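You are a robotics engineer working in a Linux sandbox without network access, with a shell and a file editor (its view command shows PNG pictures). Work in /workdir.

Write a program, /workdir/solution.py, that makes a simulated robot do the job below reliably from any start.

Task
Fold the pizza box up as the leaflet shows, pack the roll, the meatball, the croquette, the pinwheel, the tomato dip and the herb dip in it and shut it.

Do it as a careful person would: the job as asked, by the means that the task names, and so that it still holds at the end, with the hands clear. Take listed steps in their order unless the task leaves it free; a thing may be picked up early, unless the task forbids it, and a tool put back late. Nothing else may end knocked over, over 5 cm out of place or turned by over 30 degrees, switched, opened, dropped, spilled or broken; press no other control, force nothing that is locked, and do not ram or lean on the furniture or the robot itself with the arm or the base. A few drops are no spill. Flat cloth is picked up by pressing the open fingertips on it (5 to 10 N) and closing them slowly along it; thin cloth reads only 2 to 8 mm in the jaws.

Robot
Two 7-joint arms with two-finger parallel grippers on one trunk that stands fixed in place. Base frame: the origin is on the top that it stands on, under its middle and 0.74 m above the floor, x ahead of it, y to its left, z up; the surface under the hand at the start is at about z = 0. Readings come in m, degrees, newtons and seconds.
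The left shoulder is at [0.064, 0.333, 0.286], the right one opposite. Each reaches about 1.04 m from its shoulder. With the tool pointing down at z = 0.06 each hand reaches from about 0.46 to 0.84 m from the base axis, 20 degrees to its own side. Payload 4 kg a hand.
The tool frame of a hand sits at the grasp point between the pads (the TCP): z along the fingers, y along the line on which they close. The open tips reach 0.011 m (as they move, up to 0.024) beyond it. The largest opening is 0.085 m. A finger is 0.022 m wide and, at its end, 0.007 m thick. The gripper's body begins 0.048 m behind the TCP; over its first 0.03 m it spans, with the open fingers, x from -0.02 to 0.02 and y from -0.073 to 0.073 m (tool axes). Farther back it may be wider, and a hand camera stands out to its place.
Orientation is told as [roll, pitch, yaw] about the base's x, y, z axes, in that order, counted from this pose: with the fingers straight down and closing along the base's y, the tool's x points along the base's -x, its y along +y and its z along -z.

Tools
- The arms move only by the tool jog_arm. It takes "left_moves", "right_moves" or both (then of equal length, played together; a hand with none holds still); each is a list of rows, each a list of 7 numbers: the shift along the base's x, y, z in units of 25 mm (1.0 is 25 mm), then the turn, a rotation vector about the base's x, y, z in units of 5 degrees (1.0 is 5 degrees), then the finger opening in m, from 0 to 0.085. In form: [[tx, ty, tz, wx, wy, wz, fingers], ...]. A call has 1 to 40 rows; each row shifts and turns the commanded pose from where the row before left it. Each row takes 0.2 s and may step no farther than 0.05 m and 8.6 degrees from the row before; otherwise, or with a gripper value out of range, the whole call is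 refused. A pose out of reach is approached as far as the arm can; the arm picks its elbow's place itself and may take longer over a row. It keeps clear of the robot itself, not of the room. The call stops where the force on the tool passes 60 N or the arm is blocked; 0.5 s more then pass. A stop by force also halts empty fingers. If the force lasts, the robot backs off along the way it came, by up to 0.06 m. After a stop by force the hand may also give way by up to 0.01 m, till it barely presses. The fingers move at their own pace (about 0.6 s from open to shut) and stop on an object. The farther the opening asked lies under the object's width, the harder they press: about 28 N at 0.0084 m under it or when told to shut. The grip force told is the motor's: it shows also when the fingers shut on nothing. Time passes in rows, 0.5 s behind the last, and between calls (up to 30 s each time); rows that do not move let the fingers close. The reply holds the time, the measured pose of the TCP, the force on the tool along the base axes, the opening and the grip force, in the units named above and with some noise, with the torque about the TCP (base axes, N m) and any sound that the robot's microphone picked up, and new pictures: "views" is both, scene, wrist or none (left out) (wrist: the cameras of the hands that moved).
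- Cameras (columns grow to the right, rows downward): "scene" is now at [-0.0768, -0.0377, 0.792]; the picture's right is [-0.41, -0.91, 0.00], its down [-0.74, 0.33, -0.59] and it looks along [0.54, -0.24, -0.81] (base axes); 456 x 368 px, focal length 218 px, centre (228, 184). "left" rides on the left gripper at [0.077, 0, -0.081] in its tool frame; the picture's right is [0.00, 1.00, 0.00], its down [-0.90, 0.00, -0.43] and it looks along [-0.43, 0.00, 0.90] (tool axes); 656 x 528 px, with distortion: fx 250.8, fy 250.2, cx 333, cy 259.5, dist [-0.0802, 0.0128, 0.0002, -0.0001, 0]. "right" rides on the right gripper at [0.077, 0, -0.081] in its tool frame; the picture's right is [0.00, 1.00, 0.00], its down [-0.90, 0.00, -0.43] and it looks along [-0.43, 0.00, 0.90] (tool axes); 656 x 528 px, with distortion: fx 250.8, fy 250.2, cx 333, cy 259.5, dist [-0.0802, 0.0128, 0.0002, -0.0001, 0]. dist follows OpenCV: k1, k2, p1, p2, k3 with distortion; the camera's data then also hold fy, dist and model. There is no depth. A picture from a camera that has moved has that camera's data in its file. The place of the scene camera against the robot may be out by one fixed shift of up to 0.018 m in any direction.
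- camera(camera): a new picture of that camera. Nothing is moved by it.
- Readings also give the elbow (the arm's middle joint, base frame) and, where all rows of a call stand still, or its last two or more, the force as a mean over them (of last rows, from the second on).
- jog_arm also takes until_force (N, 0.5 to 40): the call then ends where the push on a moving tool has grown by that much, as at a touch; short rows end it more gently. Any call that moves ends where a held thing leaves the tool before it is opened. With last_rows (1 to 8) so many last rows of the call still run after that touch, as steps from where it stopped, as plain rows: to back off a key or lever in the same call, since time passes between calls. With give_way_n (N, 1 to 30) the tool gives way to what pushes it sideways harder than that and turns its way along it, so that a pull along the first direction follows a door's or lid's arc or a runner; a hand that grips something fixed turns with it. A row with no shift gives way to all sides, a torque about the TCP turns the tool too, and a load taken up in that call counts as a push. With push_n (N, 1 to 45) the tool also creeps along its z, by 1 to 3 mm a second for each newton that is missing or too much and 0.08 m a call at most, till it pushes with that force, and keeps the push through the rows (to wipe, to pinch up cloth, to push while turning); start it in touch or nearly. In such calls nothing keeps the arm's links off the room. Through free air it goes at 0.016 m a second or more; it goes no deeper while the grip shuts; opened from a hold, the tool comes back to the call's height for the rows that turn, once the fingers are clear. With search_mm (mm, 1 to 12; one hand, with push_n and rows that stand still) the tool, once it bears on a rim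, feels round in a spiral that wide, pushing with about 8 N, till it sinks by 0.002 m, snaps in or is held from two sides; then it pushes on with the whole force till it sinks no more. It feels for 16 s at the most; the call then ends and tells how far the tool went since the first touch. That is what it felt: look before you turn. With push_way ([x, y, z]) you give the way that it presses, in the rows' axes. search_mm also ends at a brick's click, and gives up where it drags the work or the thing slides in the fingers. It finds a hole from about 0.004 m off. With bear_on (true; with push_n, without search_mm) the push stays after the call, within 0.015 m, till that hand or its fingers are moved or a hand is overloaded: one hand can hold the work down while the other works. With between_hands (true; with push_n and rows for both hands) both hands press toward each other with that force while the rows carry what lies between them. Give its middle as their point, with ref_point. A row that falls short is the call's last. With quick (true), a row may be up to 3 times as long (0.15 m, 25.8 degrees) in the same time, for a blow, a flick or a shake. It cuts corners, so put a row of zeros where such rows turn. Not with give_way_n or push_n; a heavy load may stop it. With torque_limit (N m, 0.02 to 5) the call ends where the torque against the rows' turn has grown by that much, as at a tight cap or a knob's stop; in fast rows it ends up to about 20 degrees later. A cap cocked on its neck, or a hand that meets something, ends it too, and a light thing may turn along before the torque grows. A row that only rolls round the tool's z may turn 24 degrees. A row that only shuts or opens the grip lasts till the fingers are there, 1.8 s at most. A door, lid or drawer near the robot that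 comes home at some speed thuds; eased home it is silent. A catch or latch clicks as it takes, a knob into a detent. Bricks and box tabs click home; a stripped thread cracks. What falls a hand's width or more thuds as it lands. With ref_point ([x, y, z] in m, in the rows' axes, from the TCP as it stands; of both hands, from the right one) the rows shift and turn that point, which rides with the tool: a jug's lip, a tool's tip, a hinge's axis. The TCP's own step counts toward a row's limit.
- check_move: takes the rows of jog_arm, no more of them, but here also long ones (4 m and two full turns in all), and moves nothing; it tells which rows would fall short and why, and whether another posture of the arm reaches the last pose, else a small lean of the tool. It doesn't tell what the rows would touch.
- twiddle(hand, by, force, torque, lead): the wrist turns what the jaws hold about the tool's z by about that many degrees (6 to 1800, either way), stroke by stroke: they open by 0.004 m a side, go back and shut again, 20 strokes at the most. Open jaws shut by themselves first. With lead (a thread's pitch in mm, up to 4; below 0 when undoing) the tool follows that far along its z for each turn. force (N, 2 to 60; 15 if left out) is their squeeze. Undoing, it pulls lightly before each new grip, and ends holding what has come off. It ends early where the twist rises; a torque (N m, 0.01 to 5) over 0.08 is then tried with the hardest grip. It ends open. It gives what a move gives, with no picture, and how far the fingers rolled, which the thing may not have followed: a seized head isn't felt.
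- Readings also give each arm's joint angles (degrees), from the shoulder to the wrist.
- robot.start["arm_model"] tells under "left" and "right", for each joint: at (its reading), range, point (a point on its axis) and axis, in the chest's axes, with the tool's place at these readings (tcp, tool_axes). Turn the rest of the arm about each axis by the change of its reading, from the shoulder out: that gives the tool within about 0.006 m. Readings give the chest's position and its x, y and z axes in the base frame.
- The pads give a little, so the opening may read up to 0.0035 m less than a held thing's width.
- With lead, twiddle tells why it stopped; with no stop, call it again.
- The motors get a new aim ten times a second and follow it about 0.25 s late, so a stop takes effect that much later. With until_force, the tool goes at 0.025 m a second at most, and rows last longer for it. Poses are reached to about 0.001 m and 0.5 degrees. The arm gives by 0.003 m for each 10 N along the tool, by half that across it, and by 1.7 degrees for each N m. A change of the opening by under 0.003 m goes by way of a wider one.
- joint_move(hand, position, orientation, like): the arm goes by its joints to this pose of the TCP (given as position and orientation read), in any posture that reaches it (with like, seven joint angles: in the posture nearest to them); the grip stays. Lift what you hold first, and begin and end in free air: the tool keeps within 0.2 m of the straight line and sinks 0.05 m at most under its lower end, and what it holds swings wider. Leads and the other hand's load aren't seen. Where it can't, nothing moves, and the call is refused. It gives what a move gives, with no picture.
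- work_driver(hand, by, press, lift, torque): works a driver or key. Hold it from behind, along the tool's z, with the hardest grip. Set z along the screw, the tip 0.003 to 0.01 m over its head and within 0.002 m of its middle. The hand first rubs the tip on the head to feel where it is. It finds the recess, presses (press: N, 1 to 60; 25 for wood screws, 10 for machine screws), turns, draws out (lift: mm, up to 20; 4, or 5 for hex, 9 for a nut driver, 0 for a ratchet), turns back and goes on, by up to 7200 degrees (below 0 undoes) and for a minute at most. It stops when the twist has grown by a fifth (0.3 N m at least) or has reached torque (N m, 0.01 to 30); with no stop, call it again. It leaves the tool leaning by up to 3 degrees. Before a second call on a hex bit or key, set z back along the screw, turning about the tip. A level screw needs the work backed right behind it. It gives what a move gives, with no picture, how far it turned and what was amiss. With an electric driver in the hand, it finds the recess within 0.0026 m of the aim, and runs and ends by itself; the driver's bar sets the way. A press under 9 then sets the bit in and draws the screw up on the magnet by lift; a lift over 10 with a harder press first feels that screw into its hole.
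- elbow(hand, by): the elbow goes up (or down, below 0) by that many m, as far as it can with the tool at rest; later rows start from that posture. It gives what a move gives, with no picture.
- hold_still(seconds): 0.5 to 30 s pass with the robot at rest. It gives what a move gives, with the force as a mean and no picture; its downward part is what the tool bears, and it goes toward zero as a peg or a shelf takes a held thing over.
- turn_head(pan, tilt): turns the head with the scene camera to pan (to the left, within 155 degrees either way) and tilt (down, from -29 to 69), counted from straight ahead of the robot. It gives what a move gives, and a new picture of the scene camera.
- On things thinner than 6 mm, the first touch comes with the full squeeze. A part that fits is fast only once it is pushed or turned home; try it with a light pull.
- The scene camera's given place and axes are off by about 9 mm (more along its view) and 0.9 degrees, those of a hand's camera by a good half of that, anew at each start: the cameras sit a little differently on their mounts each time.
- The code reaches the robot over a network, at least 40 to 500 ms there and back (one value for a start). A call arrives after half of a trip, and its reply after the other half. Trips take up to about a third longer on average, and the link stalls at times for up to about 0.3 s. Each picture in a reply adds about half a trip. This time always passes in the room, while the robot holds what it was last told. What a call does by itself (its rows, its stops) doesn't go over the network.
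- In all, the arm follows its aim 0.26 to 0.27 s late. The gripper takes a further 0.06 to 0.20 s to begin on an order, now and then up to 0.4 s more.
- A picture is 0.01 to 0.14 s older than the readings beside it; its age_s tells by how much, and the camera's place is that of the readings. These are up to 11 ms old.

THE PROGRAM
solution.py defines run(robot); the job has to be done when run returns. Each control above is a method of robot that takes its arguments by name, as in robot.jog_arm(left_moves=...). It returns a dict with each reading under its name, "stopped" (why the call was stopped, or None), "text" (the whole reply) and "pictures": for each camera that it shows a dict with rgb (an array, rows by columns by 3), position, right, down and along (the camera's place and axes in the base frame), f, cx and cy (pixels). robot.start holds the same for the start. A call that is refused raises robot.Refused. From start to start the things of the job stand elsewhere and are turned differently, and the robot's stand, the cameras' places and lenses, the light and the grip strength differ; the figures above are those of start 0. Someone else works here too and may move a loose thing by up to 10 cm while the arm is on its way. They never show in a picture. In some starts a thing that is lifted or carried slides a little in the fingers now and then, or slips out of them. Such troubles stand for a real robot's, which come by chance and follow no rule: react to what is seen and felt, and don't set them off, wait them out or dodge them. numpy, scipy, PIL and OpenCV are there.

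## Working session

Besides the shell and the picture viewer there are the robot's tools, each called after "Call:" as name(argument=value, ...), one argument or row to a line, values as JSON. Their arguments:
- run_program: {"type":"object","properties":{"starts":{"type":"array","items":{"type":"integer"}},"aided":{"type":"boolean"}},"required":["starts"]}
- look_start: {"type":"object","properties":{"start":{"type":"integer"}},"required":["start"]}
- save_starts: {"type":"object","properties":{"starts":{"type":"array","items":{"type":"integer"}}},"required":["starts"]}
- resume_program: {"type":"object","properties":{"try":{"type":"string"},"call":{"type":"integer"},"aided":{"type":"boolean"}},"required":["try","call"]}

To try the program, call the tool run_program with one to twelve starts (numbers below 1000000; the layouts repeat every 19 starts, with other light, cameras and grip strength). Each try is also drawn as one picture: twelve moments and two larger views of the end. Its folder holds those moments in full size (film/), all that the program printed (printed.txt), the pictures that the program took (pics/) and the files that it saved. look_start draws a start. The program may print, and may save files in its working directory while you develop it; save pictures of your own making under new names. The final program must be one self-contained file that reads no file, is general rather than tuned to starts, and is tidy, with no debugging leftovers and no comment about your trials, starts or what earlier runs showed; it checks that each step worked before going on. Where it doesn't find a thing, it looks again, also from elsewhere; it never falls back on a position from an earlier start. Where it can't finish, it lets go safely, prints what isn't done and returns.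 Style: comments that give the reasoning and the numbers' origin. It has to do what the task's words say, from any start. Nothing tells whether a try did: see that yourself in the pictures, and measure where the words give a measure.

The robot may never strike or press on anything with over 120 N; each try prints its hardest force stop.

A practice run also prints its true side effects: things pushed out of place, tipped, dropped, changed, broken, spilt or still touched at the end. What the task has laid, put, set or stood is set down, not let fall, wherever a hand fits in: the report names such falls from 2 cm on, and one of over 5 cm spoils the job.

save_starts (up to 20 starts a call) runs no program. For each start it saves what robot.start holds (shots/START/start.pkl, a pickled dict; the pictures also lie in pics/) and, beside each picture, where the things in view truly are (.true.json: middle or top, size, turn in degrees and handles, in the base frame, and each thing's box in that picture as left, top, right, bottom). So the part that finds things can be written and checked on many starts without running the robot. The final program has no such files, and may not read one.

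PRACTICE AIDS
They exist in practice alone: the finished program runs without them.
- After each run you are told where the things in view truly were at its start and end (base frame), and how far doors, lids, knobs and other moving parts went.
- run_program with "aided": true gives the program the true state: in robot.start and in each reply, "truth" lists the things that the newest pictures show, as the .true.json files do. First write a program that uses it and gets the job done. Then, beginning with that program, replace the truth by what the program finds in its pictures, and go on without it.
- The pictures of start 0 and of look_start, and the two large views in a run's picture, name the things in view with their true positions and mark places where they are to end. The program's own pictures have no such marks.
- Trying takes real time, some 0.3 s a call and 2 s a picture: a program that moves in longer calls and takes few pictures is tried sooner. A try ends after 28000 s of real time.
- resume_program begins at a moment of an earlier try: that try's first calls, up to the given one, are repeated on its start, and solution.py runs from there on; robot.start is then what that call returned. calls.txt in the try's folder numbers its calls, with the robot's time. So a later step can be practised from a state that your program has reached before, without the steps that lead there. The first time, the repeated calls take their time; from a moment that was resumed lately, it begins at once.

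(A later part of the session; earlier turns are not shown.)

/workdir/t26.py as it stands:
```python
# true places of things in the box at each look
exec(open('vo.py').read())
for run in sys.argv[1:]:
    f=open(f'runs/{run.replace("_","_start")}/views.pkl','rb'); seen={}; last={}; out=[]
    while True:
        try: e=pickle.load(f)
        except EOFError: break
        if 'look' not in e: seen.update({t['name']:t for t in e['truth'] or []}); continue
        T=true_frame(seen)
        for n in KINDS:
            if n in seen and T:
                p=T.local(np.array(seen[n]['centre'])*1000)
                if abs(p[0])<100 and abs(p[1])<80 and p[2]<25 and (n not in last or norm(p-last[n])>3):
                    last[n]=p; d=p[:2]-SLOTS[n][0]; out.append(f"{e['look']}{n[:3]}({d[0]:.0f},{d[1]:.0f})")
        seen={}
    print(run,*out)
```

Call:
run_program(
  starts=[58,65,67,68,69,71,72,75],
  aided=true,
)

```text
start 58: the program ran to its end; ended at 1727 s after 817 calls; force stops 0; side effects: none; picture: runs/070_start58/film.png
truly, at the start (base frame, m): pizza box middle [0.264, -0.312, 0.002], turned 75.0 degrees; roll middle [0.336, -0.582, 0.019], turned 101.0 degrees; pizza box inside top [0.263, -0.312, 0.003], turned 75.0 degrees; meatball middle [0.267, -0.601, 0.019], turned 101.0 degrees; croquette middle [0.358, -0.658, 0.017], turned 101.0 degrees; pinwheel middle [0.289, -0.678, 0.014], turned 101.0 degrees; tomato dip middle [0.368, -0.029, 0.015], turned 97.0 degrees; herb dip middle [0.261, -0.094, 0.015], turned -43.0 degrees; pin wheel middle [0.3, 0.11, 0.006], turned -79.0 degrees; pizza box right side middle [0.294, -0.2, 0.002], turned to 0.0 degrees (shut 90.0, open 0.0); pizza box right front ear middle [0.389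, -0.225, 0.002], turned to 0.0 degrees (shut 90.0, open 0.0); pizza box right back ear middle [0.201, -0.175, 0.002], turned to 0.0 degrees (shut 90.0, open 0.0); pin wheel middle [0.21, 0.11, 0.006], turned -57.0 degrees; pizza box left front ear middle [0.329, -0.45, 0.002], turned to 0.0 degrees (shut 90.0, open 0.0); pin wheel middle [0.3, 0.2, 0.006], turned -90.0 degrees; pizza box inner wall middle [0.403, -0.349, 0.002], turned to 0.0 degrees (shut 90.0, open 0.0)
truly, at the end (base frame, m): pizza box inside top [0.368, -0.041, 0.003], turned 167.0 degrees; pizza box wall top middle [0.385, 0.032, 0.041], turned to 94.5 degrees (shut 90.0, open 0.0); pizza box lid middle [0.368, -0.044, 0.038], turned to 92.1 degrees (shut 90.0, open 0.0); pizza box inner wall middle [0.385, 0.028, 0.021], turned to 84.4 degrees (shut 90.0, open 0.0); pizza box front wall middle [0.386, 0.035, 0.022], turned to 89.3 degrees (shut 90.0, open 0.0); pizza box lid flap middle [0.383, 0.023, 0.019], turned to 97.2 degrees (shut 90.0, open 0.0); pizza box left lid wing middle [0.458, -0.063, 0.023], turned to 87.2 degrees (shut 90.0, open 0.0); pizza box right lid wing middle [0.278, -0.021, 0.023], turned to 87.2 degrees (shut 90.0, open 0.0); pizza box left side middle [0.463, -0.062, 0.022], turned to 90.0 degrees (shut 90.0, open 0.0); pizza box right side middle [0.275, -0.018, 0.022], turned to 89.9 degrees (shut 90.0, open 0.0); pizza box back wall middle [0.352, -0.114, 0.022], turned to 90.6 degrees (shut 90.0, open 0.0); pin wheel middle [0.3, 0.11, 0.006], turned -79.0 degrees; pin wheel middle [0.21, 0.11, 0.006], turned -57.0 degrees; pin wheel middle [0.3, 0.2, 0.006], turned -90.0 degrees; pin wheel middle [0.21, 0.2, 0.006], turned -68.0 degrees; pin wheel middle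 [0.12, 0.11, 0.006], turned -35.0 degrees
truly, parts that move: pizza box right side turns from 90 (shut) to 0 (open) degrees: 0 at the start, 0 to 160 on the way, 89.9 at the end; pizza box right front ear turns from 90 (shut) to 0 (open) degrees: 0 at the start, -76.6 to 172 on the way, 89.5 at the end; pizza box right back ear turns from 90 (shut) to 0 (open) degrees: 0 at the start, -76.5 to 172 on the way, 91.6 at the end; pizza box left front ear turns from 90 (shut) to 0 (open) degrees: 0 at the start, -78.2 to 172 on the way, 89.5 at the end; pizza box inner wall turns from 90 (shut) to 0 (open) degrees: 0 at the start, -1.4 to 108.9 on the way, 84.4 at the end; pizza box wall top turns from 90 (shut) to 0 (open) degrees: -0 at the start, -0 to 99.2 on the way, 94.5 at the end; pizza box front wall turns from 90 (shut) to 0 (open) degrees: -0 at the start, -0 to 91.1 on the way, 89.3 at the end; pizza box left side turns from 90 (shut) to 0 (open) degrees: 0 at the start, 0 to 160.6 on the way, 90 at the end

start 65: the program ran to its end; ended at 1712 s after 785 calls; force stops 0; side effects: none; picture: runs/070_start65/film.png
truly, at the start (base frame, m): pizza box middle [0.193, 0.066, 0.002], turned 74.0 degrees; roll middle [0.233, -0.247, 0.019], turned -4.0 degrees; pizza box inside top [0.191, 0.066, 0.003], turned 74.0 degrees; meatball middle [0.232, -0.175, 0.019], turned -4.0 degrees; croquette middle [0.153, -0.248, 0.017], turned -4.0 degrees; pinwheel middle [0.152, -0.176, 0.014], turned -4.0 degrees; tomato dip middle [0.187, 0.311, 0.015], turned 104.0 degrees; herb dip middle [0.232, 0.407, 0.015], turned 86.0 degrees; pizza box right front ear middle [0.319, 0.152, 0.002], turned to 0.0 degrees (shut 90.0, open 0.0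); pizza box left front ear middle [0.256, -0.073, 0.002], turned to 0.0 degrees (shut 90.0, open 0.0); pizza box inner wall middle [0.331, 0.027, 0.002], turned to -0.0 degrees (shut 90.0, open 0.0); pizza box wall top middle [0.309, 0.034, 0.002], turned to -0.0 degrees (shut 90.0, open 0.0); pizza box front wall middle [0.286, 0.04, 0.002], turned to -0.0 degrees (shut 90.0, open 0.0); baking tray middle [0.193, -0.212, 0.006], turned 91.0 degrees; pizza box right side middle [0.224, 0.178, 0.002], turned to 0.0 degrees (shut 90.0, open 0.0); pizza box left side middle [0.162, -0.046, 0.002], turned to 0.0 degrees (shut 90.0, open 0.0)
truly, at the end (base frame, m): pizza box inside top [0.257, 0.035, 0.003], turned 6.0 degrees; pizza box wall top middle [0.265, -0.04, 0.041], turned to 94.8 degrees (shut 90.0, open 0.0); pizza box lid middle [0.257, 0.038, 0.038], turned to 92.2 degrees (shut 90.0, open 0.0); pizza box inner wall middle [0.265, -0.036, 0.021], turned to 84.1 degrees (shut 90.0, open 0.0); pizza box front wall middle [0.266, -0.043, 0.022], turned to 89.3 degrees (shut 90.0, open 0.0); pizza box lid flap middle [0.264, -0.03, 0.019], turned to 97.2 degrees (shut 90.0, open 0.0); pizza box left lid wing middle [0.165, 0.026, 0.023], turned to 87.2 degrees (shut 90.0, open 0.0); pizza box right lid wing middle [0.349, 0.046, 0.023], turned to 87.3 degrees (shut 90.0, open 0.0); pizza box left side middle [0.161, 0.023, 0.022], turned to 89.7 degrees (shut 90.0, open 0.0); pizza box right side middle [0.353, 0.044, 0.022], turned to 89.9 degrees (shut 90.0, open 0.0); pizza box back wall middle [0.249, 0.109, 0.022], turned to 90.6 degrees (shut 90.0, open 0.0); baking tray middle [0.193, -0.212, 0.006], turned 91.0 degrees
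truly, parts that move: pizza box right front ear turns from 90 (shut) to 0 (open) degrees: 0 at the start, -76.5 to 172 on the way, 89.5 at the end; pizza box left front ear turns from 90 (shut) to 0 (open) degrees: 0 at the start, -77 to 172 on the way, 89.5 at the end; pizza box inner wall turns from 90 (shut) to 0 (open) degrees: -0 at the start, -0 to 109.5 on the way, 84.1 at the end; pizza box wall top turns from 90 (shut) to 0 (open) degrees: -0 at the start, -0 to 99.2 on the way, 94.8 at the end; pizza box front wall turns from 90 (shut) to 0 (open) degrees: -0 at the start, -0 to 91 on the way, 89.3 at the end; pizza box right side turns from 90 (shut) to 0 (open) degrees: 0 at the start, 0 to 160.1 on the way, 89.9 at the end; pizza box left side turns from 90 (shut) to 0 (open) degrees: 0 at the start, 0 to 160.3 on the way, 89.7 at the end; pizza box left back ear turns from 90 (shut) to 0 (open) degrees: 0 at the start, -76.9 to 171.3 on the way, 91.1 at the end

start 67: the program ran to its end; ended at 1594 s after 830 calls; force stops 0; side effects: none; picture: runs/070_start67/film.png
truly, at the start (base frame, m): pizza box middle [0.219, -0.289, 0.002], turned 84.0 degrees; roll middle [0.189, -0.584, 0.019], turned -90.0 degrees; pizza box inside top [0.218, -0.288, 0.003], turned 84.0 degrees; meatball middle [0.26, -0.577, 0.019], turned -90.0 degrees; croquette middle [0.181, -0.504, 0.017], turned -90.0 degrees; pinwheel middle [0.253, -0.498, 0.014], turned -90.0 degrees; tomato dip middle [0.302, -0.101, 0.015], turned -126.0 degrees; herb dip middle [0.119, -0.096, 0.015], turned 20.0 degrees; pizza box leaflet middle [-0.044, -0.639, 0.133], turned 102.0 degrees; baking tray middle [0.221, -0.541, 0.006], turned 5.0 degrees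; pizza box right front ear middle [0.329, -0.183, 0.002], turned to 0.0 degrees (shut 90.0, open 0.0); pizza box inner wall middle [0.362, -0.303, 0.002], turned to 0.0 degrees (shut 90.0, open 0.0); pizza box wall top middle [0.339, -0.301, 0.002], turned to -0.0 degrees (shut 90.0, open 0.0); pizza box front wall middle [0.316, -0.299, 0.002], turned to -0.0 degrees (shut 90.0, open 0.0); pizza box right side middle [0.232, -0.173, 0.002], turned to 0.0 degrees (shut 90.0, open 0.0)
truly, at the end (base frame, m): pizza box inside top [0.302, -0.044, 0.003], turned 174.0 degrees; pizza box wall top middle [0.31, 0.031, 0.041], turned to 94.8 degrees (shut 90.0, open 0.0); pizza box lid middle [0.302, -0.047, 0.038], turned to 92.3 degrees (shut 90.0, open 0.0); pizza box inner wall middle [0.31, 0.027, 0.021], turned to 84.1 degrees (shut 90.0, open 0.0); pizza box front wall middle [0.311, 0.034, 0.022], turned to 89.3 degrees (shut 90.0, open 0.0); pizza box lid flap middle [0.309, 0.021, 0.019], turned to 99.0 degrees (shut 90.0, open 0.0); pizza box right lid wing middle [0.21, -0.035, 0.023], turned to 87.2 degrees (shut 90.0, open 0.0); pizza box left lid wing middle [0.394, -0.055, 0.023], turned to 87.2 degrees (shut 90.0, open 0.0); pizza box right side middle [0.206, -0.032, 0.022], turned to 90.0 degrees (shut 90.0, open 0.0); pizza box left side middle [0.398, -0.053, 0.022], turned to 89.7 degrees (shut 90.0, open 0.0); pizza box back wall middle [0.294, -0.118, 0.022], turned to 90.5 degrees (shut 90.0, open 0.0); pin wheel middle [0.25, 0.11, 0.006], turned -79.0 degrees; pin wheel middle [0.16, 0.11, 0.006], turned -57.0 degrees; pin wheel middle [0.25, 0.2, 0.006], turned -90.0 degrees; pin wheel middle [0.16, 0.2, 0.006], turned -68.0 degrees; pin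 wheel middle [0.07, 0.11, 0.006], turned -35.0 degrees
truly, parts that move: pizza box right front ear turns from 90 (shut) to 0 (open) degrees: 0 at the start, -78.3 to 172 on the way, 89.5 at the end; pizza box inner wall turns from 90 (shut) to 0 (open) degrees: 0 at the start, -1.4 to 108.4 on the way, 84.1 at the end; pizza box wall top turns from 90 (shut) to 0 (open) degrees: -0 at the start, -0 to 98.8 on the way, 94.8 at the end; pizza box front wall turns from 90 (shut) to 0 (open) degrees: -0 at the start, -0.1 to 90.7 on the way, 89.3 at the end; pizza box right side turns from 90 (shut) to 0 (open) degrees: 0 at the start, 0 to 160.6 on the way, 90 at the end; pizza box left front ear turns from 90 (shut) to 0 (open) degrees: 0 at the start, -76.6 to 171 on the way, 89.5 at the end; pizza box left side turns from 90 (shut) to 0 (open) degrees: 0 at the start, 0 to 160.1 on the way, 89.7 at the end; pizza box right back ear turns from 90 (shut) to 0 (open) degrees: 0 at the start, -78.3 to 171.5 on the way, 90.3 at the end

start 68: the program ran to its end; ended at 1468 s after 790 calls; force stops 0; side effects: none; picture: runs/070_start68/film.png
truly, at the start (base frame, m): pizza box middle [0.195, -0.081, 0.002], turned -107.0 degrees; roll middle [0.205, 0.095, 0.019], turned -23.0 degrees; pizza box inside top [0.197, -0.082, 0.003], turned -107.0 degrees; meatball middle [0.227, 0.164, 0.019], turned -23.0 degrees; croquette middle [0.129, 0.119, 0.017], turned -23.0 degrees; pinwheel middle [0.151, 0.188, 0.014], turned -23.0 degrees; tomato dip middle [0.204, -0.409, 0.015], turned 6.0 degrees; herb dip middle [0.278, -0.312, 0.015], turned -162.0 degrees; pizza box right lid wing middle [0.347, -0.239, 0.002], turned to 0.0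 degrees (shut 90.0, open 0.0); pizza box leaflet middle [0.494, 0.236, 0.133], turned -99.0 degrees; pizza box lid flap middle [0.459, -0.161, 0.002], turned to 0.0 degrees (shut 90.0, open 0.0); pizza box lid middle [0.375, -0.136, 0.002], turned to 0.0 degrees (shut 90.0, open 0.0); pin wheel middle [0.28, -0.51, 0.006], turned 145.0 degrees; pizza box left lid wing middle [0.409, -0.034, 0.002], turned to 0.0 degrees (shut 90.0, open 0.0); pizza box right back ear middle [0.253, -0.22, 0.002], turned to 0.0 degrees (shut 90.0, open 0.0); pizza box left back ear middle [0.321, 0.002, 0.002], turned to 0.0 degrees (shut 90.0, open 0.0)
truly, at the end (base frame, m): pizza box inside top [0.407, -0.156, 0.003], turned 148.0 degrees; pizza box wall top middle [0.447, -0.092, 0.042], turned to 82.0 degrees (shut 90.0, open 0.0); pizza box lid middle [0.405, -0.159, 0.038], turned to 92.2 degrees (shut 90.0, open 0.0); pizza box inner wall middle [0.445, -0.096, 0.023], turned to 96.9 degrees (shut 90.0, open 0.0); pizza box front wall middle [0.449, -0.09, 0.022], turned to 89.3 degrees (shut 90.0, open 0.0); pizza box lid flap middle [0.442, -0.101, 0.019], turned to 97.0 degrees (shut 90.0, open 0.0); pizza box right lid wing middle [0.328, -0.107, 0.023], turned to 87.2 degrees (shut 90.0, open 0.0); pizza box left lid wing middle [0.485, -0.207, 0.023], turned to 87.2 degrees (shut 90.0, open 0.0); pizza box right side middle [0.326, -0.103, 0.022], turned to 89.5 degrees (shut 90.0, open 0.0); pizza box left side middle [0.489, -0.206, 0.022], turned to 89.8 degrees (shut 90.0, open 0.0); pizza box back wall middle [0.367, -0.219, 0.022], turned to 90.6 degrees (shut 90.0, open 0.0); pizza box leaflet middle [0.492, 0.235, 0.133], turned -100.0 degrees; pin wheel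 middle [0.28, -0.51, 0.006], turned 145.0 degrees; baking tray middle [0.178, 0.142, 0.006], turned 72.0 degrees; pin wheel middle [0.28, -0.6, 0.006], turned 134.0 degrees
truly, parts that move: pizza box right lid wing turns from 90 (shut) to 0 (open) degrees: 0 at the start, 0 to 97.6 on the way, 87.2 at the end; pizza box lid flap turns from 90 (shut) to 0 (open) degrees: 0 at the start, 0 to 172 on the way, 97 at the end; pizza box lid turns from 90 (shut) to 0 (open) degrees: 0 at the start, -0.4 to 92.2 on the way, 92.2 at the end; pizza box left lid wing turns from 90 (shut) to 0 (open) degrees: 0 at the start, 0 to 89.3 on the way, 87.2 at the end; pizza box right back ear turns from 90 (shut) to 0 (open) degrees: 0 at the start, -75 to 171.1 on the way, 90.1 at the end; pizza box left back ear turns from 90 (shut) to 0 (open) degrees: 0 at the start, -78.4 to 171.9 on the way, 90.4 at the end; pizza box left side turns from 90 (shut) to 0 (open) degrees: 0 at the start, 0 to 160.6 on the way, 89.8 at the end; pizza box back wall turns from 90 (shut) to 0 (open) degrees: -0 at the start, -0.2 to 90.7 on the way, 90.6 at the end

start 69: the program ran to its end; ended at 1478 s after 803 calls; force stops 0; side effects: none; picture: runs/070_start69/film.png
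truly, at the start (base frame, m): pizza box middle [0.216, 0.422, 0.002], turned -86.0 degrees; roll middle [0.142, 0.63, 0.019], turned -59.0 degrees; pizza box inside top [0.218, 0.422, 0.003], turned -86.0 degrees; meatball middle [0.201, 0.673, 0.019], turned -59.0 degrees; croquette middle [0.095, 0.695, 0.017], turned -59.0 degrees; pinwheel middle [0.153, 0.737, 0.014], turned -59.0 degrees; tomato dip middle [0.065, 0.16, 0.015], turned 136.0 degrees; herb dip middle [0.161, 0.191, 0.015], turned 155.0 degrees; pin wheel middle [0.28, -0.01, 0.006], turned 145.0 degrees; pin wheel middle [0.28, -0.1, 0.006], turned 134.0 degrees; pin wheel middle [0.19, -0.01, 0.006], turned 123.0 degrees; pin wheel middle [0.19, -0.1, 0.006], turned 112.0 degrees; baking tray middle [0.148, 0.684, 0.006], turned 36.0 degrees; dough docker leaflet middle [0.499, -0.26, 0.133], turned -90.0 degrees; pin wheel middle [0.1, -0.01, 0.006], turned 101.0 degrees; pin wheel middle [0.1, -0.1, 0.006], turned 90.0 degrees
truly, at the end (base frame, m): pizza box inside top [0.468, 0.172, 0.003], turned 43.0 degrees; pizza box wall top middle [0.52, 0.117, 0.042], turned to 84.9 degrees (shut 90.0, open 0.0); pizza box lid middle [0.466, 0.174, 0.038], turned to 92.2 degrees (shut 90.0, open 0.0); pizza box inner wall middle [0.517, 0.12, 0.023], turned to 94.1 degrees (shut 90.0, open 0.0); pizza box front wall middle [0.522, 0.115, 0.022], turned to 89.3 degrees (shut 90.0, open 0.0); pizza box lid flap middle [0.513, 0.125, 0.019], turned to 97.7 degrees (shut 90.0, open 0.0); pizza box left lid wing middle [0.4, 0.109, 0.023], turned to 87.2 degrees (shut 90.0, open 0.0); pizza box right lid wing middle [0.535, 0.237, 0.023], turned to 87.2 degrees (shut 90.0, open 0.0); pizza box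 left side middle [0.399, 0.105, 0.022], turned to 89.9 degrees (shut 90.0, open 0.0); pizza box right side middle [0.539, 0.237, 0.022], turned to 89.9 degrees (shut 90.0, open 0.0); pizza box back wall middle [0.417, 0.226, 0.022], turned to 90.6 degrees (shut 90.0, open 0.0); pin wheel middle [0.28, -0.01, 0.006], turned 145.0 degrees; pin wheel middle [0.28, -0.1, 0.006], turned 134.0 degrees; pin wheel middle [0.19, -0.01, 0.006], turned 123.0 degrees; pin wheel middle [0.19, -0.1, 0.006], turned 112.0 degrees; dough docker leaflet middle [0.499, -0.26, 0.133], turned -90.0 degrees
truly, parts that move: pizza box back wall turns from 90 (shut) to 0 (open) degrees: -0 at the start, -0.4 to 90.6 on the way, 90.6 at the end; pizza box lid turns from 90 (shut) to 0 (open) degrees: 0 at the start, -0.3 to 92.2 on the way, 92.2 at the end; pizza box right back ear turns from 90 (shut) to 0 (open) degrees: 0 at the start, -77.9 to 172 on the way, 90.2 at the end; pizza box right lid wing turns from 90 (shut) to 0 (open) degrees: 0 at the start, 0 to 87.9 on the way, 87.2 at the end; pizza box right side turns from 90 (shut) to 0 (open) degrees: 0 at the start, -0.1 to 160.5 on the way, 89.9 at the end; pizza box left back ear turns from 90 (shut) to 0 (open) degrees: 0 at the start, -76.9 to 170.9 on the way, 90.1 at the end; pizza box lid flap turns from 90 (shut) to 0 (open) degrees: 0 at the start, 0 to 172 on the way, 97.7 at the end; pizza box left lid wing turns from 90 (shut) to 0 (open) degrees: 0 at the start, 0 to 97.5 on the way, 87.2 at the end
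Trying again: the herb dip is not between the fingers

start 71: the program ran to its end; ended at 1571 s after 791 calls; force stops 0; side effects: none; picture: runs/070_start71/film.png
truly, at the start (base frame, m): pizza box middle [0.275, 0.352, 0.002], turned -95.0 degrees; roll middle [0.127, 0.751, 0.019], turned 108.0 degrees; pizza box inside top [0.277, 0.352, 0.003], turned -95.0 degrees; meatball middle [0.06, 0.723, 0.019], turned 108.0 degrees; croquette middle [0.158, 0.677, 0.017], turned 108.0 degrees; pinwheel middle [0.091, 0.649, 0.014], turned 108.0 degrees; tomato dip middle [0.079, 0.134, 0.015], turned -37.0 degrees; herb dip middle [0.253, 0.109, 0.015], turned -15.0 degrees; pin wheel middle [0.28, -0.01, 0.006], turned 145.0 degrees; pin wheel middle [0.28, -0.1, 0.006], turned 134.0 degrees; pizza box left back ear middle [0.381, 0.46, 0.002], turned to 0.0 degrees (shut 90.0, open 0.0); pizza box left lid wing middle [0.475, 0.442, 0.002], turned to 0.0 degrees (shut 90.0, open 0.0); pin wheel middle [0.19, -0.01, 0.006], turned 123.0 degrees; pizza box back wall middle [0.372, 0.344, 0.002], turned to -0.0 degrees (shut 90.0, open 0.0); pizza box lid middle [0.463, 0.336, 0.002], turned to 0.0 degrees (shut 90.0, open 0.0); pizza box left side middle [0.286, 0.469, 0.002], turned to 0.0 degrees (shut 90.0, open 0.0)
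truly, at the end (base frame, m): pizza box inside top [0.446, 0.157, 0.003], turned 48.0 degrees; pizza box wall top middle [0.501, 0.107, 0.042], turned to 86.9 degrees (shut 90.0, open 0.0); pizza box lid middle [0.443, 0.159, 0.038], turned to 92.1 degrees (shut 90.0, open 0.0); pizza box inner wall middle [0.499, 0.109, 0.022], turned to 92.1 degrees (shut 90.0, open 0.0); pizza box front wall middle [0.504, 0.105, 0.022], turned to 89.2 degrees (shut 90.0, open 0.0); pizza box lid flap middle [0.495, 0.113, 0.019], turned to 94.9 degrees (shut 90.0, open 0.0); pizza box right lid wing middle [0.507, 0.227, 0.023], turned to 87.2 degrees (shut 90.0, open 0.0); pizza box left lid wing middle [0.383, 0.089, 0.023], turned to 87.2 degrees (shut 90.0, open 0.0); pizza box right side middle [0.512, 0.228, 0.022], turned to 89.9 degrees (shut 90.0, open 0.0); pizza box left side middle [0.382, 0.084, 0.022], turned to 89.8 degrees (shut 90.0, open 0.0); pizza box back wall middle [0.39, 0.207, 0.022], turned to 90.6 degrees (shut 90.0, open 0.0); pin wheel middle [0.28, -0.01, 0.006], turned 145.0 degrees; pin wheel middle [0.28, -0.1, 0.006], turned 134.0 degrees; pin wheel middle [0.19, -0.01, 0.006], turned 123.0 degrees; dough docker leaflet middle [0.499, -0.26, 0.133], turned -90.0 degrees; pin wheel middle [0.19, -0.1, 0.006], turned 112.0 degrees
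truly, parts that move: pizza box left back ear turns from 90 (shut) to 0 (open) degrees: 0 at the start, -74.6 to 170.8 on the way, 89.5 at the end; pizza box left lid wing turns from 90 (shut) to 0 (open) degrees: 0 at the start, 0 to 97.2 on the way, 87.2 at the end; pizza box back wall turns from 90 (shut) to 0 (open) degrees: -0 at the start, -0.7 to 90.7 on the way, 90.6 at the end; pizza box lid turns from 90 (shut) to 0 (open) degrees: 0 at the start, -0.2 to 92.1 on the way, 92.1 at the end; pizza box left side turns from 90 (shut) to 0 (open) degrees: 0 at the start, -0.1 to 159.5 on the way, 89.8 at the end; pizza box right back ear turns from 90 (shut) to 0 (open) degrees: 0 at the start, -78.2 to 172 on the way, 90.7 at the end; pizza box right lid wing turns from 90 (shut) to 0 (open) degrees: 0 at the start, 0 to 89.9 on the way, 87.2 at the end; pizza box front wall turns from 90 (shut) to 0 (open) degrees: -0 at the start, -0.1 to 90.7 on the way, 89.2 at the end
Trying again: the herb dip is not between the fingers
Trying again: the herb dip is out of this hand's reach

start 72: the program ran to its end; ended at 1483 s after 781 calls; force stops 0; side effects: none; picture: runs/070_start72/film.png
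truly, at the start (base frame, m): pizza box middle [0.23, -0.211, 0.002], turned 74.0 degrees; roll middle [0.228, -0.501, 0.019], turned 177.0 degrees; pizza box inside top [0.229, -0.211, 0.003], turned 74.0 degrees; meatball middle [0.23, -0.573, 0.019], turned 177.0 degrees; croquette middle [0.308, -0.498, 0.017], turned 177.0 degrees; pinwheel middle [0.31, -0.57, 0.014], turned 177.0 degrees; tomato dip middle [0.17, 0.015, 0.015], turned -39.0 degrees; herb dip middle [0.327, -0.024, 0.015], turned -41.0 degrees; baking tray middle [0.269, -0.536, 0.006], turned -88.0 degrees; pizza box left front ear middle [0.293, -0.35, 0.002], turned to 0.0 degrees (shut 90.0, open 0.0); pizza box right front ear middle [0.356, -0.126, 0.002], turned to 0.0 degrees (shut 90.0, open 0.0); pin wheel middle [0.3, 0.11, 0.006], turned -79.0 degrees; pizza box right side middle [0.262, -0.099, 0.002], turned to 0.0 degrees (shut 90.0, open 0.0); pizza box inner wall middle [0.368, -0.25, 0.002], turned to 0.0 degrees (shut 90.0, open 0.0); pizza box wall top middle [0.346, -0.244, 0.002], turned to -0.0 degrees (shut 90.0, open 0.0); pin wheel middle [0.21, 0.11, 0.006], turned -57.0 degrees
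truly, at the end (base frame, m): pizza box middle [0.353, -0.022, 0.002], turned -172.0 degrees; pizza box inside top [0.353, -0.024, 0.003], turned -172.0 degrees; pizza box wall top middle [0.343, 0.051, 0.041], turned to 94.9 degrees (shut 90.0, open 0.0); pizza box lid middle [0.354, -0.026, 0.038], turned to 92.1 degrees (shut 90.0, open 0.0); pizza box inner wall middle [0.343, 0.047, 0.021], turned to 84.1 degrees (shut 90.0, open 0.0); pizza box front wall middle [0.342, 0.054, 0.022], turned to 89.3 degrees (shut 90.0, open 0.0); pizza box lid flap middle [0.344, 0.041, 0.019], turned to 97.1 degrees (shut 90.0, open 0.0); pizza box right lid wing middle [0.262, -0.038, 0.023], turned to 87.2 degrees (shut 90.0, open 0.0); pizza box left lid wing middle [0.445, -0.011, 0.023], turned to 87.2 degrees (shut 90.0, open 0.0); pizza box right side middle [0.258, -0.036, 0.022], turned to 89.7 degrees (shut 90.0, open 0.0); pizza box left side middle [0.449, -0.008, 0.022], turned to 89.8 degrees (shut 90.0, open 0.0); pizza box back wall middle [0.364, -0.098, 0.022], turned to 90.6 degrees (shut 90.0, open 0.0); pin wheel middle [0.3, 0.11, 0.006], turned -79.0 degrees; pizza box right back ear middle [0.291, -0.105, 0.021], turned to 90.1 degrees (shut 90.0, open 0.0); pin wheel middle [0.21, 0.11, 0.006], turned -57.0 degrees; pin wheel middle [0.12, 0.11, 0.006], turned -35.0 degrees
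truly, parts that move: pizza box left front ear turns from 90 (shut) to 0 (open) degrees: 0 at the start, -78.1 to 172 on the way, 89.5 at the end; pizza box right front ear turns from 90 (shut) to 0 (open) degrees: 0 at the start, -75.4 to 170.8 on the way, 89.5 at the end; pizza box right side turns from 90 (shut) to 0 (open) degrees: 0 at the start, -0.1 to 159.8 on the way, 89.7 at the end; pizza box inner wall turns from 90 (shut) to 0 (open) degrees: 0 at the start, -1.5 to 109 on the way, 84.1 at the end; pizza box wall top turns from 90 (shut) to 0 (open) degrees: -0 at the start, -0 to 98.7 on the way, 94.9 at the end; pizza box right back ear turns from 90 (shut) to 0 (open) degrees: 0 at the start, -75.4 to 171.1 on the way, 90.1 at the end; pizza box front wall turns from 90 (shut) to 0 (open) degrees: -0 at the start, -0.1 to 90.9 on the way, 89.3 at the end; pizza box left side turns from 90 (shut) to 0 (open) degrees: 0 at the start, 0 to 160.6 on the way, 89.8 at the end

start 75: the program ran to its end; ended at 1792 s after 791 calls; force stops 0; side effects: none; picture: runs/070_start75/film.png
truly, at the start (base frame, m): pizza box middle [0.215, -0.147, 0.002], turned -71.0 degrees; roll middle [0.181, 0.205, 0.019], turned -102.0 degrees; pizza box inside top [0.217, -0.146, 0.003], turned -71.0 degrees; meatball middle [0.252, 0.197, 0.019], turned -102.0 degrees; croquette middle [0.19, 0.285, 0.017], turned -102.0 degrees; pinwheel middle [0.261, 0.276, 0.014], turned -102.0 degrees; tomato dip middle [0.295, -0.363, 0.015], turned 159.0 degrees; herb dip middle [0.192, -0.42, 0.015], turned 108.0 degrees; pizza box leaflet middle [0.467, 0.262, 0.133], turned -80.0 degrees; pizza box right lid wing middle [0.431, -0.186, 0.002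], turned to 0.0 degrees (shut 90.0, open 0.0); pizza box right back ear middle [0.344, -0.225, 0.002], turned to 0.0 degrees (shut 90.0, open 0.0); pizza box lid middle [0.393, -0.085, 0.002], turned to 0.0 degrees (shut 90.0, open 0.0); pizza box back wall middle [0.307, -0.115, 0.002], turned to -0.0 degrees (shut 90.0, open 0.0); pizza box right side middle [0.253, -0.257, 0.002], turned to 0.0 degrees (shut 90.0, open 0.0); pizza box lid flap middle [0.476, -0.057, 0.002], turned to 0.0 degrees (shut 90.0, open 0.0); pizza box left lid wing middle [0.361, 0.017, 0.002], turned to 0.0 degrees (shut 90.0, open 0.0)
truly, at the end (base frame, m): pizza box inside top [0.411, -0.206, 0.003], turned 69.0 degrees; pizza box wall top middle [0.481, -0.234, 0.042], turned to 84.2 degrees (shut 90.0, open 0.0); pizza box lid middle [0.409, -0.205, 0.038], turned to 92.2 degrees (shut 90.0, open 0.0); pizza box inner wall middle [0.478, -0.232, 0.023], turned to 94.7 degrees (shut 90.0, open 0.0); pizza box front wall middle [0.485, -0.235, 0.022], turned to 89.3 degrees (shut 90.0, open 0.0); pizza box lid flap middle [0.472, -0.23, 0.019], turned to 98.6 degrees (shut 90.0, open 0.0); pizza box left lid wing middle [0.377, -0.293, 0.023], turned to 87.2 degrees (shut 90.0, open 0.0); pizza box left side middle [0.378, -0.297, 0.022], turned to 89.8 degrees (shut 90.0, open 0.0); pizza box right lid wing middle [0.444, -0.12, 0.023], turned to 87.2 degrees (shut 90.0, open 0.0); pizza box right side middle [0.448, -0.117, 0.022], turned to 89.3 degrees (shut 90.0, open 0.0); pizza box back wall middle [0.342, -0.179, 0.022], turned to 90.6 degrees (shut 90.0, open 0.0); pin wheel middle [0.28, -0.51, 0.006], turned 145.0 degrees; pin wheel middle [0.19, -0.51, 0.006], turned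 123.0 degrees; pin wheel middle [0.28, -0.6, 0.006], turned 134.0 degrees; pin wheel middle [0.19, -0.6, 0.006], turned 112.0 degrees; pin wheel middle [0.1, -0.51, 0.006], turned 101.0 degrees
truly, parts that move: pizza box right lid wing turns from 90 (shut) to 0 (open) degrees: 0 at the start, 0 to 93.2 on the way, 87.2 at the end; pizza box right back ear turns from 90 (shut) to 0 (open) degrees: 0 at the start, -70.3 to 170.2 on the way, 90.8 at the end; pizza box lid turns from 90 (shut) to 0 (open) degrees: 0 at the start, -0.4 to 92.2 on the way, 92.2 at the end; pizza box back wall turns from 90 (shut) to 0 (open) degrees: -0 at the start, -0.2 to 90.7 on the way, 90.6 at the end; pizza box right side turns from 90 (shut) to 0 (open) degrees: 0 at the start, 0 to 158.5 on the way, 89.3 at the end; pizza box lid flap turns from 90 (shut) to 0 (open) degrees: 0 at the start, 0 to 172 on the way, 98.6 at the end; pizza box left lid wing turns from 90 (shut) to 0 (open) degrees: 0 at the start, 0 to 96.4 on the way, 87.2 at the end; pizza box right front ear turns from 90 (shut) to 0 (open) degrees: 0 at the start, -70.4 to 172 on the way, 89.5 at the end
```

```bash
cd /workdir; python3 t26.py 070_58 070_65 070_67 070_68 070_69 070_71 070_72 070_75; for s in 69 71; do grep -n -B6 -A8 "FAILED" runs/070_start$s/log.txt | cut -c1-190; echo; done
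```

```text
070_58 680tom(-0,-1) 698her(-0,1) 713rol(-2,0) 731mea(-1,1) 749cro(-0,1) 761pin(3,0)
070_65 653tom(1,-1) 668her(-1,-1) 682rol(3,-0) 701mea(3,-1) 716cro(1,0) 728pin(-3,-1)
070_67 690tom(0,-0) 708her(-1,-1) 726rol(-2,-0) 744mea(-1,-1) 762cro(-5,-1) 774pin(-1,0)
070_68 657tom(0,0) 675her(1,-1) 692rol(-0,0) 708mea(-1,-0) 723cro(-4,-1) 735pin(-0,-0)
070_69 660tom(0,1) 679her(-0,1) 697rol(-2,-0) 716mea(2,-0) 734cro(-3,-0) 745pin(1,-0)
070_71 633tom(1,2) 668her(1,0) 686rol(1,1) 704mea(1,-0) 722cro(1,0) 734pin(2,-0)
070_72 641tom(0,-1) 659her(-0,0) 677rol(-2,-0) 695mea(1,-1) 713cro(-0,-0) 725pin(-1,1) 762pin(-2,-2)
070_75 649tom(0,-1) 666her(2,2) 684rol(3,1) 706mea(3,0) 725cro(1,1) 736pin(2,-0)
21-.#31 148s approach l[ 30.6 120.1 351.6] w65.5 F[-0.4 -0.6 -0.6] 
22-.#32 154s approach l[225.2 -73.8  90.4] JM[ 61  18  -3 136   9  43  10]
23-T#33 her(161,191)e0.5
24-.#34 156s pick_up l[224.8 -74.4  44.1] w65.5 F[ 0.4 -0.4 -0.6] 
25-.#35 158s lower l[224.2 -74.5  19.4] w65.5 F[ 1.  -0.2  0.4] 
26-.#36 160s pick_up l[222.5 -74.3  13.2] w0.0 F[-0.4 -0.2 -0.2] 
27:FAILED #36 cleared : the herb dip is not between the fingers
28-.#37 162s rise l[221.1 -73.8  91.1] w0.0 F[-1.3 -0.2  0.3] 
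29-L#40 (217,420,-85.3) met86/86 err[ 1.6 -0.7] 0.5
30-PLAN 37s (217,420,-85) 0 | (317,400,-85) 1 | (397,280,35) 9 | (437,160,17) 5 | (457,180,47) 9
31-.#41 193s approach l[219.9 -74.1  90.7] w65.2 F[-0.2 -0.5 -0.1] 
32-.#42 194s approach l[223.6 -74.4  89.8] JM[ 66  18  -2 137  11  42  13]
33-T#43 her(129,121)e0.5
34-.#44 196s approach l[ 290.4 -113.    90.1] JM[ 68  23   0 127  -3  48  -5]
35-T#45 her(129,121)e0.5

515-.#624 1223s approach l[354.1 533.7 294.6] JM[-72  19  -1  82   0  79 -94]
516-.#625 1225s approach l[392.1 546.2  89.1] JM[-70  37   2  95  -2  49 -92]
517-T#626 her(222,790)e1.0
518-.#627 1227s pick_up l[393.8 543.9  45. ] w64.6 F[-0.3  0.3  0. ] 
519-.#628 1230s lower l[393.4 544.1  16. ] w64.6 F[ 0.8 -0.9  0.3] 
520-.#629 1231s pick_up l[393.4 544.1   9.9] w0.1 F[0.4 0.8 0.1] 
521:FAILED #629 pack the herb dip : the herb dip is not between the fingers
522-.#630 1234s rise l[393.7 545.2  89.9] w0.1 F[-0.  -0.3 -0.8] 
523-L#633 (439,155,54.8) met94/96 err[1.1 1.1] -0.2 LBE=89(90)
524-PLAN 0s (439,155,55) 7
525-.#634 1236s approach l[394.8 543.9  89.7] w64.6 F[0.5 0.3 1.1] 
526-T#635 her(218,880)e0.0
527:FAILED #635 pack the herb dip : the herb dip is out of this hand's reach
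528-L#638 (439,155,54.8) met94/96 err[1.2 1.1] -0.2 RW=49
529-PLAN 0s (439,155,55) 7
530-.#639 1239s approach l[466.  598.2  89.4] JM[ -78   38    4   96  -22   34 -128]
531-T#640 her(218,880)e0.0
532-.#641 1241s pick_up l[466.3 598.5  45. ] w64.6 F[ 0.2 -0.2 -0.3] 
533-.#642 1243s lower l[465.7 598.1  19.2] w64.6 F[ 0.3 -0.5 -0.4] 
534-.#643 1245s pick_up l[466.9 597.7  16.3] w47.6 F[0.9 0.3 0.9] 
535-.#644 1254s carry l[343.1 431.  318. ] w47.2 F[ 0.  -0.4 -0.3] 
```

```bash
cd /workdir && sed -n '50,138p' src/a_geometry.py; cat src/c_box.py src/f_room.py
```

```text
def dot(a, b):
    return np.einsum("...i,...i", a, b)


def norm(v):
    return np.sqrt(dot(v, v))


def unit(v):
    return v / np.maximum(norm(v), 1e-9)[..., None]


def wrap(angle):
    return (angle + 180) % 360 - 180


def azimuth(v):
    return np.degrees(np.arctan2(v[1], v[0]))


def turn(axis, angle=1.0):
    return Rotation.from_rotvec(np.multiply.outer(angle, axis), degrees=True).as_matrix()


def turn_between(first, second):
    return Rotation.from_matrix(second @ first.T).as_rotvec(degrees=True)


def down(camera, lean=0.0, toward=0.0):
    """Fingers down, the camera on the side `camera`, the wrist leaning to the side `toward`."""
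    return turn(vec(-sind(toward), cosd(toward), 0), lean) @ turn(Z, camera) @ np.diag([1.0, -1.0, -1.0])


def tip_reach(w):
    """Fingertips beyond the TCP: 11 open, 24 shut, on the arc of a 57.5 mm link."""
    return np.sqrt(57.5 ** 2 - (w / 2 - 5.5) ** 2) - 33.0


def tcp_of(pose):
    return pose.tip - pose.R[..., 2] * np.asarray(tip_reach(pose.w))[..., None]


def with_opening(pose, w):
    """The same TCP with another opening."""
    return Pose(tcp_of(pose) + pose.R[:, 2] * tip_reach(w), pose.R, w)


def shifted(pose, by):
    return pose._replace(tip=pose.tip + by)


def raised(pose, z):
    """The pose lifted straight up until the fingertips are at least that high."""
    return shifted(pose, Z * np.maximum(z - pose.tip[..., 2:], 0))


def blend(a, b, t):
    return Pose(a.tip + (b.tip - a.tip) * t, turn(turn_between(a.R, b.R), t) @ a.R, a.w + (b.w - a.w) * t)


def stack(poses):
    return poses if isinstance(poses, Pose) else Pose(*(np.array(field, float) for field in zip(*poses)))


def disc(radius):
    return cv2.getStructuringElement(cv2.MORPH_ELLIPSE, (2 * int(radius) + 1,) * 2)


class Frame:
    """A frame turned about the vertical."""

    def __init__(self, origin=(0, 0), yaw=0.0):
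        self.origin = vec(*origin, 0)[:3]
        self.yaw = wrap(yaw)
        self.R = turn(Z, yaw)

    def point(self, local):
        return np.asarray(local, float) @ self.R.T + self.origin

    def local(self, point):
        return (np.asarray(point, float) - self.origin) @ self.R

    def pose(self, tip, R, w=0.0):
        return Pose(self.point(tip), self.R @ R, w)

    def child(self, origin, yaw=0.0):
        return Frame(self.point(vec(*origin, 0)[:3]), self.yaw + yaw)


# ---------------------------------------------------------------- the box

CARD, WALL = 3.0, 43.0  # The card's thickness and the walls' height.
Panel = namedtuple("Panel", "parent hinge outward outline")


def symmetric(*half):
    return list(half) + [(-u, v) for u, v in half[::-1]]


# The flat blank, measured in pictures from above. From the middle of its floor u runs to the right and v toward
# the lid. Each panel has a point on its crease and the direction in which it lies from there.
PANELS = {
    "floor": Panel(None, (0, 0), 0, symmetric((96.5, -78.2), (96.5, 74.7))),
    "front wall": Panel("floor", (0, -78.2), -90, symmetric((98.5, -118.3), (98.5, -78.2))),
    "wall top": Panel("front wall", (0, -118.3), -90, symmetric((93.5, -125), (93.5, -118.3))),
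    "inner wall": Panel("wall top", (0, -125), -90,
                        symmetric((36, -163), (37, -166), (69, -166), (70, -163), (90.5, -163), (93.5, -125))),
    "back wall": Panel("floor", (0, 74.7), 90, symmetric((96, 74.7), (96, 114.8))),
    "lid": Panel("back wall", (0, 114.8), 90, symmetric((92, 114.8), (92, 257.6))),
    "flap": Panel("lid", (0, 257.6), 90, symmetric((86, 257.6), (76, 289.5))),
}
for _name, _s in SIDE.items():
    for _part, _parent, _hinge, _outward, _outline in (
            ("side", "floor", (96.5, 0), 90 + 90 * _s, [(96.5, -75), (136, -75), (136, 71.5), (96.5, 71.5)]),
            ("front ear", _name + " side", (117, -75), -90,
             [(100, -126), (125, -126), (134, -107), (134, -75), (100, -75)]),
            ("back ear", _name + " side", (117, 71.5), 90,
             [(100, 71.5), (134, 71.5), (134, 98), (124, 118), (100, 118)]),
            ("wing", "lid", (92, 198), 90 + 90 * _s,
             [(92, 120.5), (103, 125), (113, 137), (124.5, 157), (124.5, 239), (92, 251.5)])):
        PANELS[_name + " " + _part] = Panel(_parent, (-_s * _hinge[0], _hinge[1]), _outward,
                                            [(-_s * u, v) for u, v in _outline][::-_s])
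CREASES = list(PANELS)[1:]


def cut_pattern():
    """The blank as a picture of panel numbers, 2 px a mm, and points along all rims with their outward normals."""
    pattern, rim = np.full((1200, 1200), -1, np.int8), []
    for index, panel in enumerate(PANELS.values()):
        corners = np.array(panel.outline, float)
        cv2.fillPoly(pattern, [np.round(corners * 2 + 600).astype(np.int32)], index)
        for a, b in zip(corners, np.roll(corners, -1, 0)):
            count, way = int(norm(b - a) / 6), unit(b - a)
            rim += [(index, *(a + (b - a) * (k + .5) / count), CARD / 2, way[1], -way[0], 0) for k in range(count)]
    rim = np.array(rim)
    return pattern, rim[:, 0].astype(int), rim[:, 1:4], rim[:, 4:]


PATTERN, RIM_PANEL, RIM, RIM_NORMAL = cut_pattern()


def hangs_on(name, crease):
    return name is not None and (name == crease or hangs_on(PANELS[name].parent, crease))


MOVED_BY = np.array([[hangs_on(name, crease) for crease in CREASES] for name in PANELS])


class Box(Frame):
    """Where the box stands and how far each crease is folded."""

    def __init__(self, origin=(0, 0), yaw=0.0, folds=None):
        super().__init__(origin, yaw)
        self.folds = {**dict.fromkeys(CREASES, 0.0), **(folds or {})}

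    def folded(self, folds):
        return Box(self.origin, self.yaw, {**self.folds, **folds})

    def crease(self, name, along=0.0):
        """A frame on a crease of the flat blank: x points out over the panel, y runs along the crease."""
        return self.child(PANELS[name].hinge, PANELS[name].outward).child((0, along))

    def placements(self):
        """For each panel the turn and shift that take it from the flat blank to where it is."""
        placed = {None: (self.R, self.origin)}
        for name, panel in PANELS.items():
            R, shift = placed[panel.parent]
            hinge = vec(*panel.hinge, CARD / 2)
            fold = turn(vec(sind(panel.outward), -cosd(panel.outward), 0), self.folds.get(name, 0.0))
            placed[name] = (R @ fold, shift + R @ (hinge - fold @ hinge))
        return [np.array(part) for part in zip(*(placed[name] for name in PANELS))]

    def outlines(self):
        return [np.array([(u, v, CARD / 2) for u, v in panel.outline]) @ R.T + shift
                for panel, R, shift in zip(PANELS.values(), *self.placements())]

    def first_hit(self, eye, rays):
        """After how many of its lengths each ray from the eye first meets card; infinite if it doesn't."""
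        R, shift = self.placements()
        eye, way = dot((eye - shift)[:, None], R.transpose(0, 2, 1))[:, None], rays @ R
        nearest = np.full(len(rays), np.inf)
        for level in (0, CARD):
            share = (level - eye[..., 2]) / (way[..., 2] + 1e-9)
            cells = np.clip((eye[..., :2] + share[..., None] * way[..., :2]) * 2 + 600.5, 0, 1199).astype(int)
            hit = (PATTERN[cells[..., 1], cells[..., 0]] == np.arange(len(R))[:, None]) & (share > 0)
            nearest = np.minimum(nearest, np.where(hit, share, np.inf).min(0))
        return nearest

    def mirrored(self, eye, rays):
        """Whether each ray meets the mirror image of raised card in the steel table."""
        heights = -eye[2] - rays[:, 2] * self.first_hit(eye * vec(1, 1, -1), rays * vec(1, 1, -1))
        return np.isfinite(heights) & (heights > 2 * CARD)

    def at(self, origin, yaw):
        return Box(origin, yaw, self.folds)

    def points(self):
        """Points all over the card and along its rims, under 20 apart."""
        R, shift = self.placements()
        rows, columns = np.nonzero(PATTERN[12::36, 24::36] >= 0)
        index = np.r_[PATTERN[12::36, 24::36][rows, columns], RIM_PANEL[::3]]
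        flat = np.vstack([np.c_[columns * 18 - 288, rows * 18 - 294, 0 * rows], RIM[::3]])
        return dot(R[index], flat[:, None]) + shift[index]

    def balls(self, above=WALL + 5):
        """Balls that cover the card above that height."""
        points = self.points()
        return np.c_[points, np.full(len(points), 6)][points[:, 2] > above]


# ---------------------------------------------------------------- the room

FINE, COARSE = (Grid((-360, -940), (760, 941), cell) for cell in (4, 10))
TALLEST = 290.0  # The leaflets, the tallest things on the table, stand 265 high.
CALM = .02  # Bare table and soft shadows change their brightness by less than this share from cell to cell.


def steepness(view):
    """How fast a view's brightness changes along x and along y of the table; infinite where it can't see."""
    rgb, clear = view.colours(view.pixels(FINE.points()))
    sharp, soft = (np.array(np.gradient(ndimage.gaussian_filter(np.log(rgb + 15), (blur, blur, 0)), axis=(0, 1)))
                   for blur in (.8, 4))
    # A shadow's soft edge stays as steep when it is blurred.
    slopes = np.minimum(norm(sharp), 1.3 * norm(sharp - soft)) / 3 ** .5
    return np.where(ndimage.binary_erosion(clear, iterations=3), slopes, np.inf).astype(np.float32)


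def wide_parts(mask):
    """The parts of a mask that are over 35 wide and larger than a hand."""
    labels = ndimage.label(ndimage.binary_opening(mask, disc(4)))[0]
    return (labels > 0) & (np.bincount(labels.ravel()) * FINE.cell ** 2 > 20000)[labels]


def look_up(field, index):
    return ndimage.map_coordinates(field, np.moveaxis(index, -1, 0).reshape(field.ndim, -1), order=1,
                                   mode="nearest").reshape(index.shape[:-1])


class Room:
    """Where the table is free and how much room the arms have."""

    def __init__(self):
        self.table = np.array([(0, -510), (300, 510)], float)
        self.free = None
        self.set_heights(np.zeros(COARSE.shape))

    def set_heights(self, heights):
        self.heights = heights
        # A wall may stand at either end of the table. Ahead and behind, the robot was given room to move.
        self.walls = np.array([(-200, min(self.table[0, 1], -510)), np.maximum(self.table[1] + (15, 0), (600, 510))])
        levels = np.arange(0, 900, COARSE.cell, dtype=np.float32)
        solid = levels < heights[..., None]
        self.field = np.full(solid.shape, 200, np.float32)
        for level, layer in zip(levels, np.moveaxis(solid, -1, 0)):
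            if layer.any():
                across = ndimage.distance_transform_edt(~layer, COARSE.cell).astype(np.float32)
                np.minimum(self.field, np.hypot(across[..., None], levels - level), self.field)
        for *middle, radius in BODY.astype(np.float32):
            across = norm(COARSE.points(middle[2]) - np.array(middle))
            np.minimum(self.field, np.hypot(across[..., None], levels - middle[2]) - radius, self.field)

    @staticmethod
    def inside(rectangle, points):
        return np.minimum(points[..., :2] - rectangle[0], rectangle[1] - points[..., :2]).min(-1)

    def clearance(self, points):
        """How far points in the air are from walls, the robot's trunk and all that stands on the table."""
        index = np.concatenate([COARSE.index(points), points[..., 2:] / COARSE.cell], -1)
        return np.minimum(look_up(self.field, index), self.inside(self.walls, points))

    def space(self, points):
        """How far points on the table are from walls and from all that stands there, box and dips apart."""
        return np.minimum(look_up(self.free, FINE.index(points)), self.inside(self.walls, points))

    def survey(self, views, box, things):
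        """Map the table. What lies in its plane shows at the same place in all views, and what stands up doesn't."""
        slopes = np.array([steepness(view) for view in views])
        calm_in = norm(np.moveaxis(slopes, 1, -1)) < 1.5 * CALM
        slopes.sort(0)
        slopes = np.take_along_axis(slopes, np.isfinite(slopes).sum(0)[None] // 2, 0)[0]
        calm = np.hypot(*slopes) < CALM

        def around(points, radius):
            return np.any([norm(FINE.points(point[2]) - point) < radius for point in points], 0)

        # The blank and the dips will be moved, and the robot's feet are known. Edges spread by about 14 in the map.
        known = (ndimage.binary_dilation(FINE.paint(box.outlines()), disc(4)) | around(BODY[BODY[:, 2] == 0, :3], 80)
                 | around([things[name].origin for name in things if not KINDS[name].foot], 50))

        # The table's edges are the nearest straight lines that run right across the map.
        for axis in (0, 1):
            span = (-500, 500) if axis == 0 else self.table[:, 0]
            counted = ~known & (np.abs(FINE.points()[..., 1 - axis] - np.mean(span)) < np.ptp(span) / 2)
            line = (counted & (slopes[axis] > .6 * CALM) & (slopes[1 - axis] < .5 * slopes[axis])).sum(1 - axis)
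            gap = (counted & (slopes[axis] < .6 * CALM)).sum(1 - axis)
            edges = FINE.axes[axis][(line > 3 * gap) & (line * FINE.cell > .45 * np.ptp(span))]
            self.table[:, axis] = (edges[edges < box.origin[axis]].max(initial=FINE.axes[axis][0]),
                                   edges[edges > box.origin[axis]].min(initial=FINE.axes[axis][-1]))
        empty = wide_parts(calm | known | (self.inside(self.table, FINE.points()) < 10))
        self.free = (ndimage.distance_transform_edt(empty) - ndimage.distance_transform_edt(~empty) + 1) * FINE.cell

        # Nothing is taller than the lowest line of sight that passes over it and meets bare table.
        free = look_up(self.free, FINE.index(COARSE.points()))
        taken, levels = free < 3, np.arange(15, TALLEST, 10)
        # A tall thing would be smeared widely over the map, so narrow patches are low.
        heights = taken * np.clip(-8 * ndimage.minimum_filter(free, 11), 15, TALLEST)
        columns = COARSE.points()[taken][:, None] + levels[:, None] * Z
        for view, bare in zip(views, calm_in):
            bare = wide_parts(bare & empty & (self.inside(self.table, FINE.points()) > 0)).astype(np.float32)
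            passes = look_up(bare, FINE.index(view.shadow(columns))) > .9
            heights[taken] = np.minimum(heights[taken], np.where(passes, levels, TALLEST).min(1))
        for name in things:
            if KINDS[name].foot:
                # The tray is 11 high and reaches up to 55 from what lies on it.
                heights[taken & (norm(COARSE.points() - things[name].origin) < 75)] = 15
        self.set_heights(ndimage.maximum_filter(heights, footprint=disc(1)))
```

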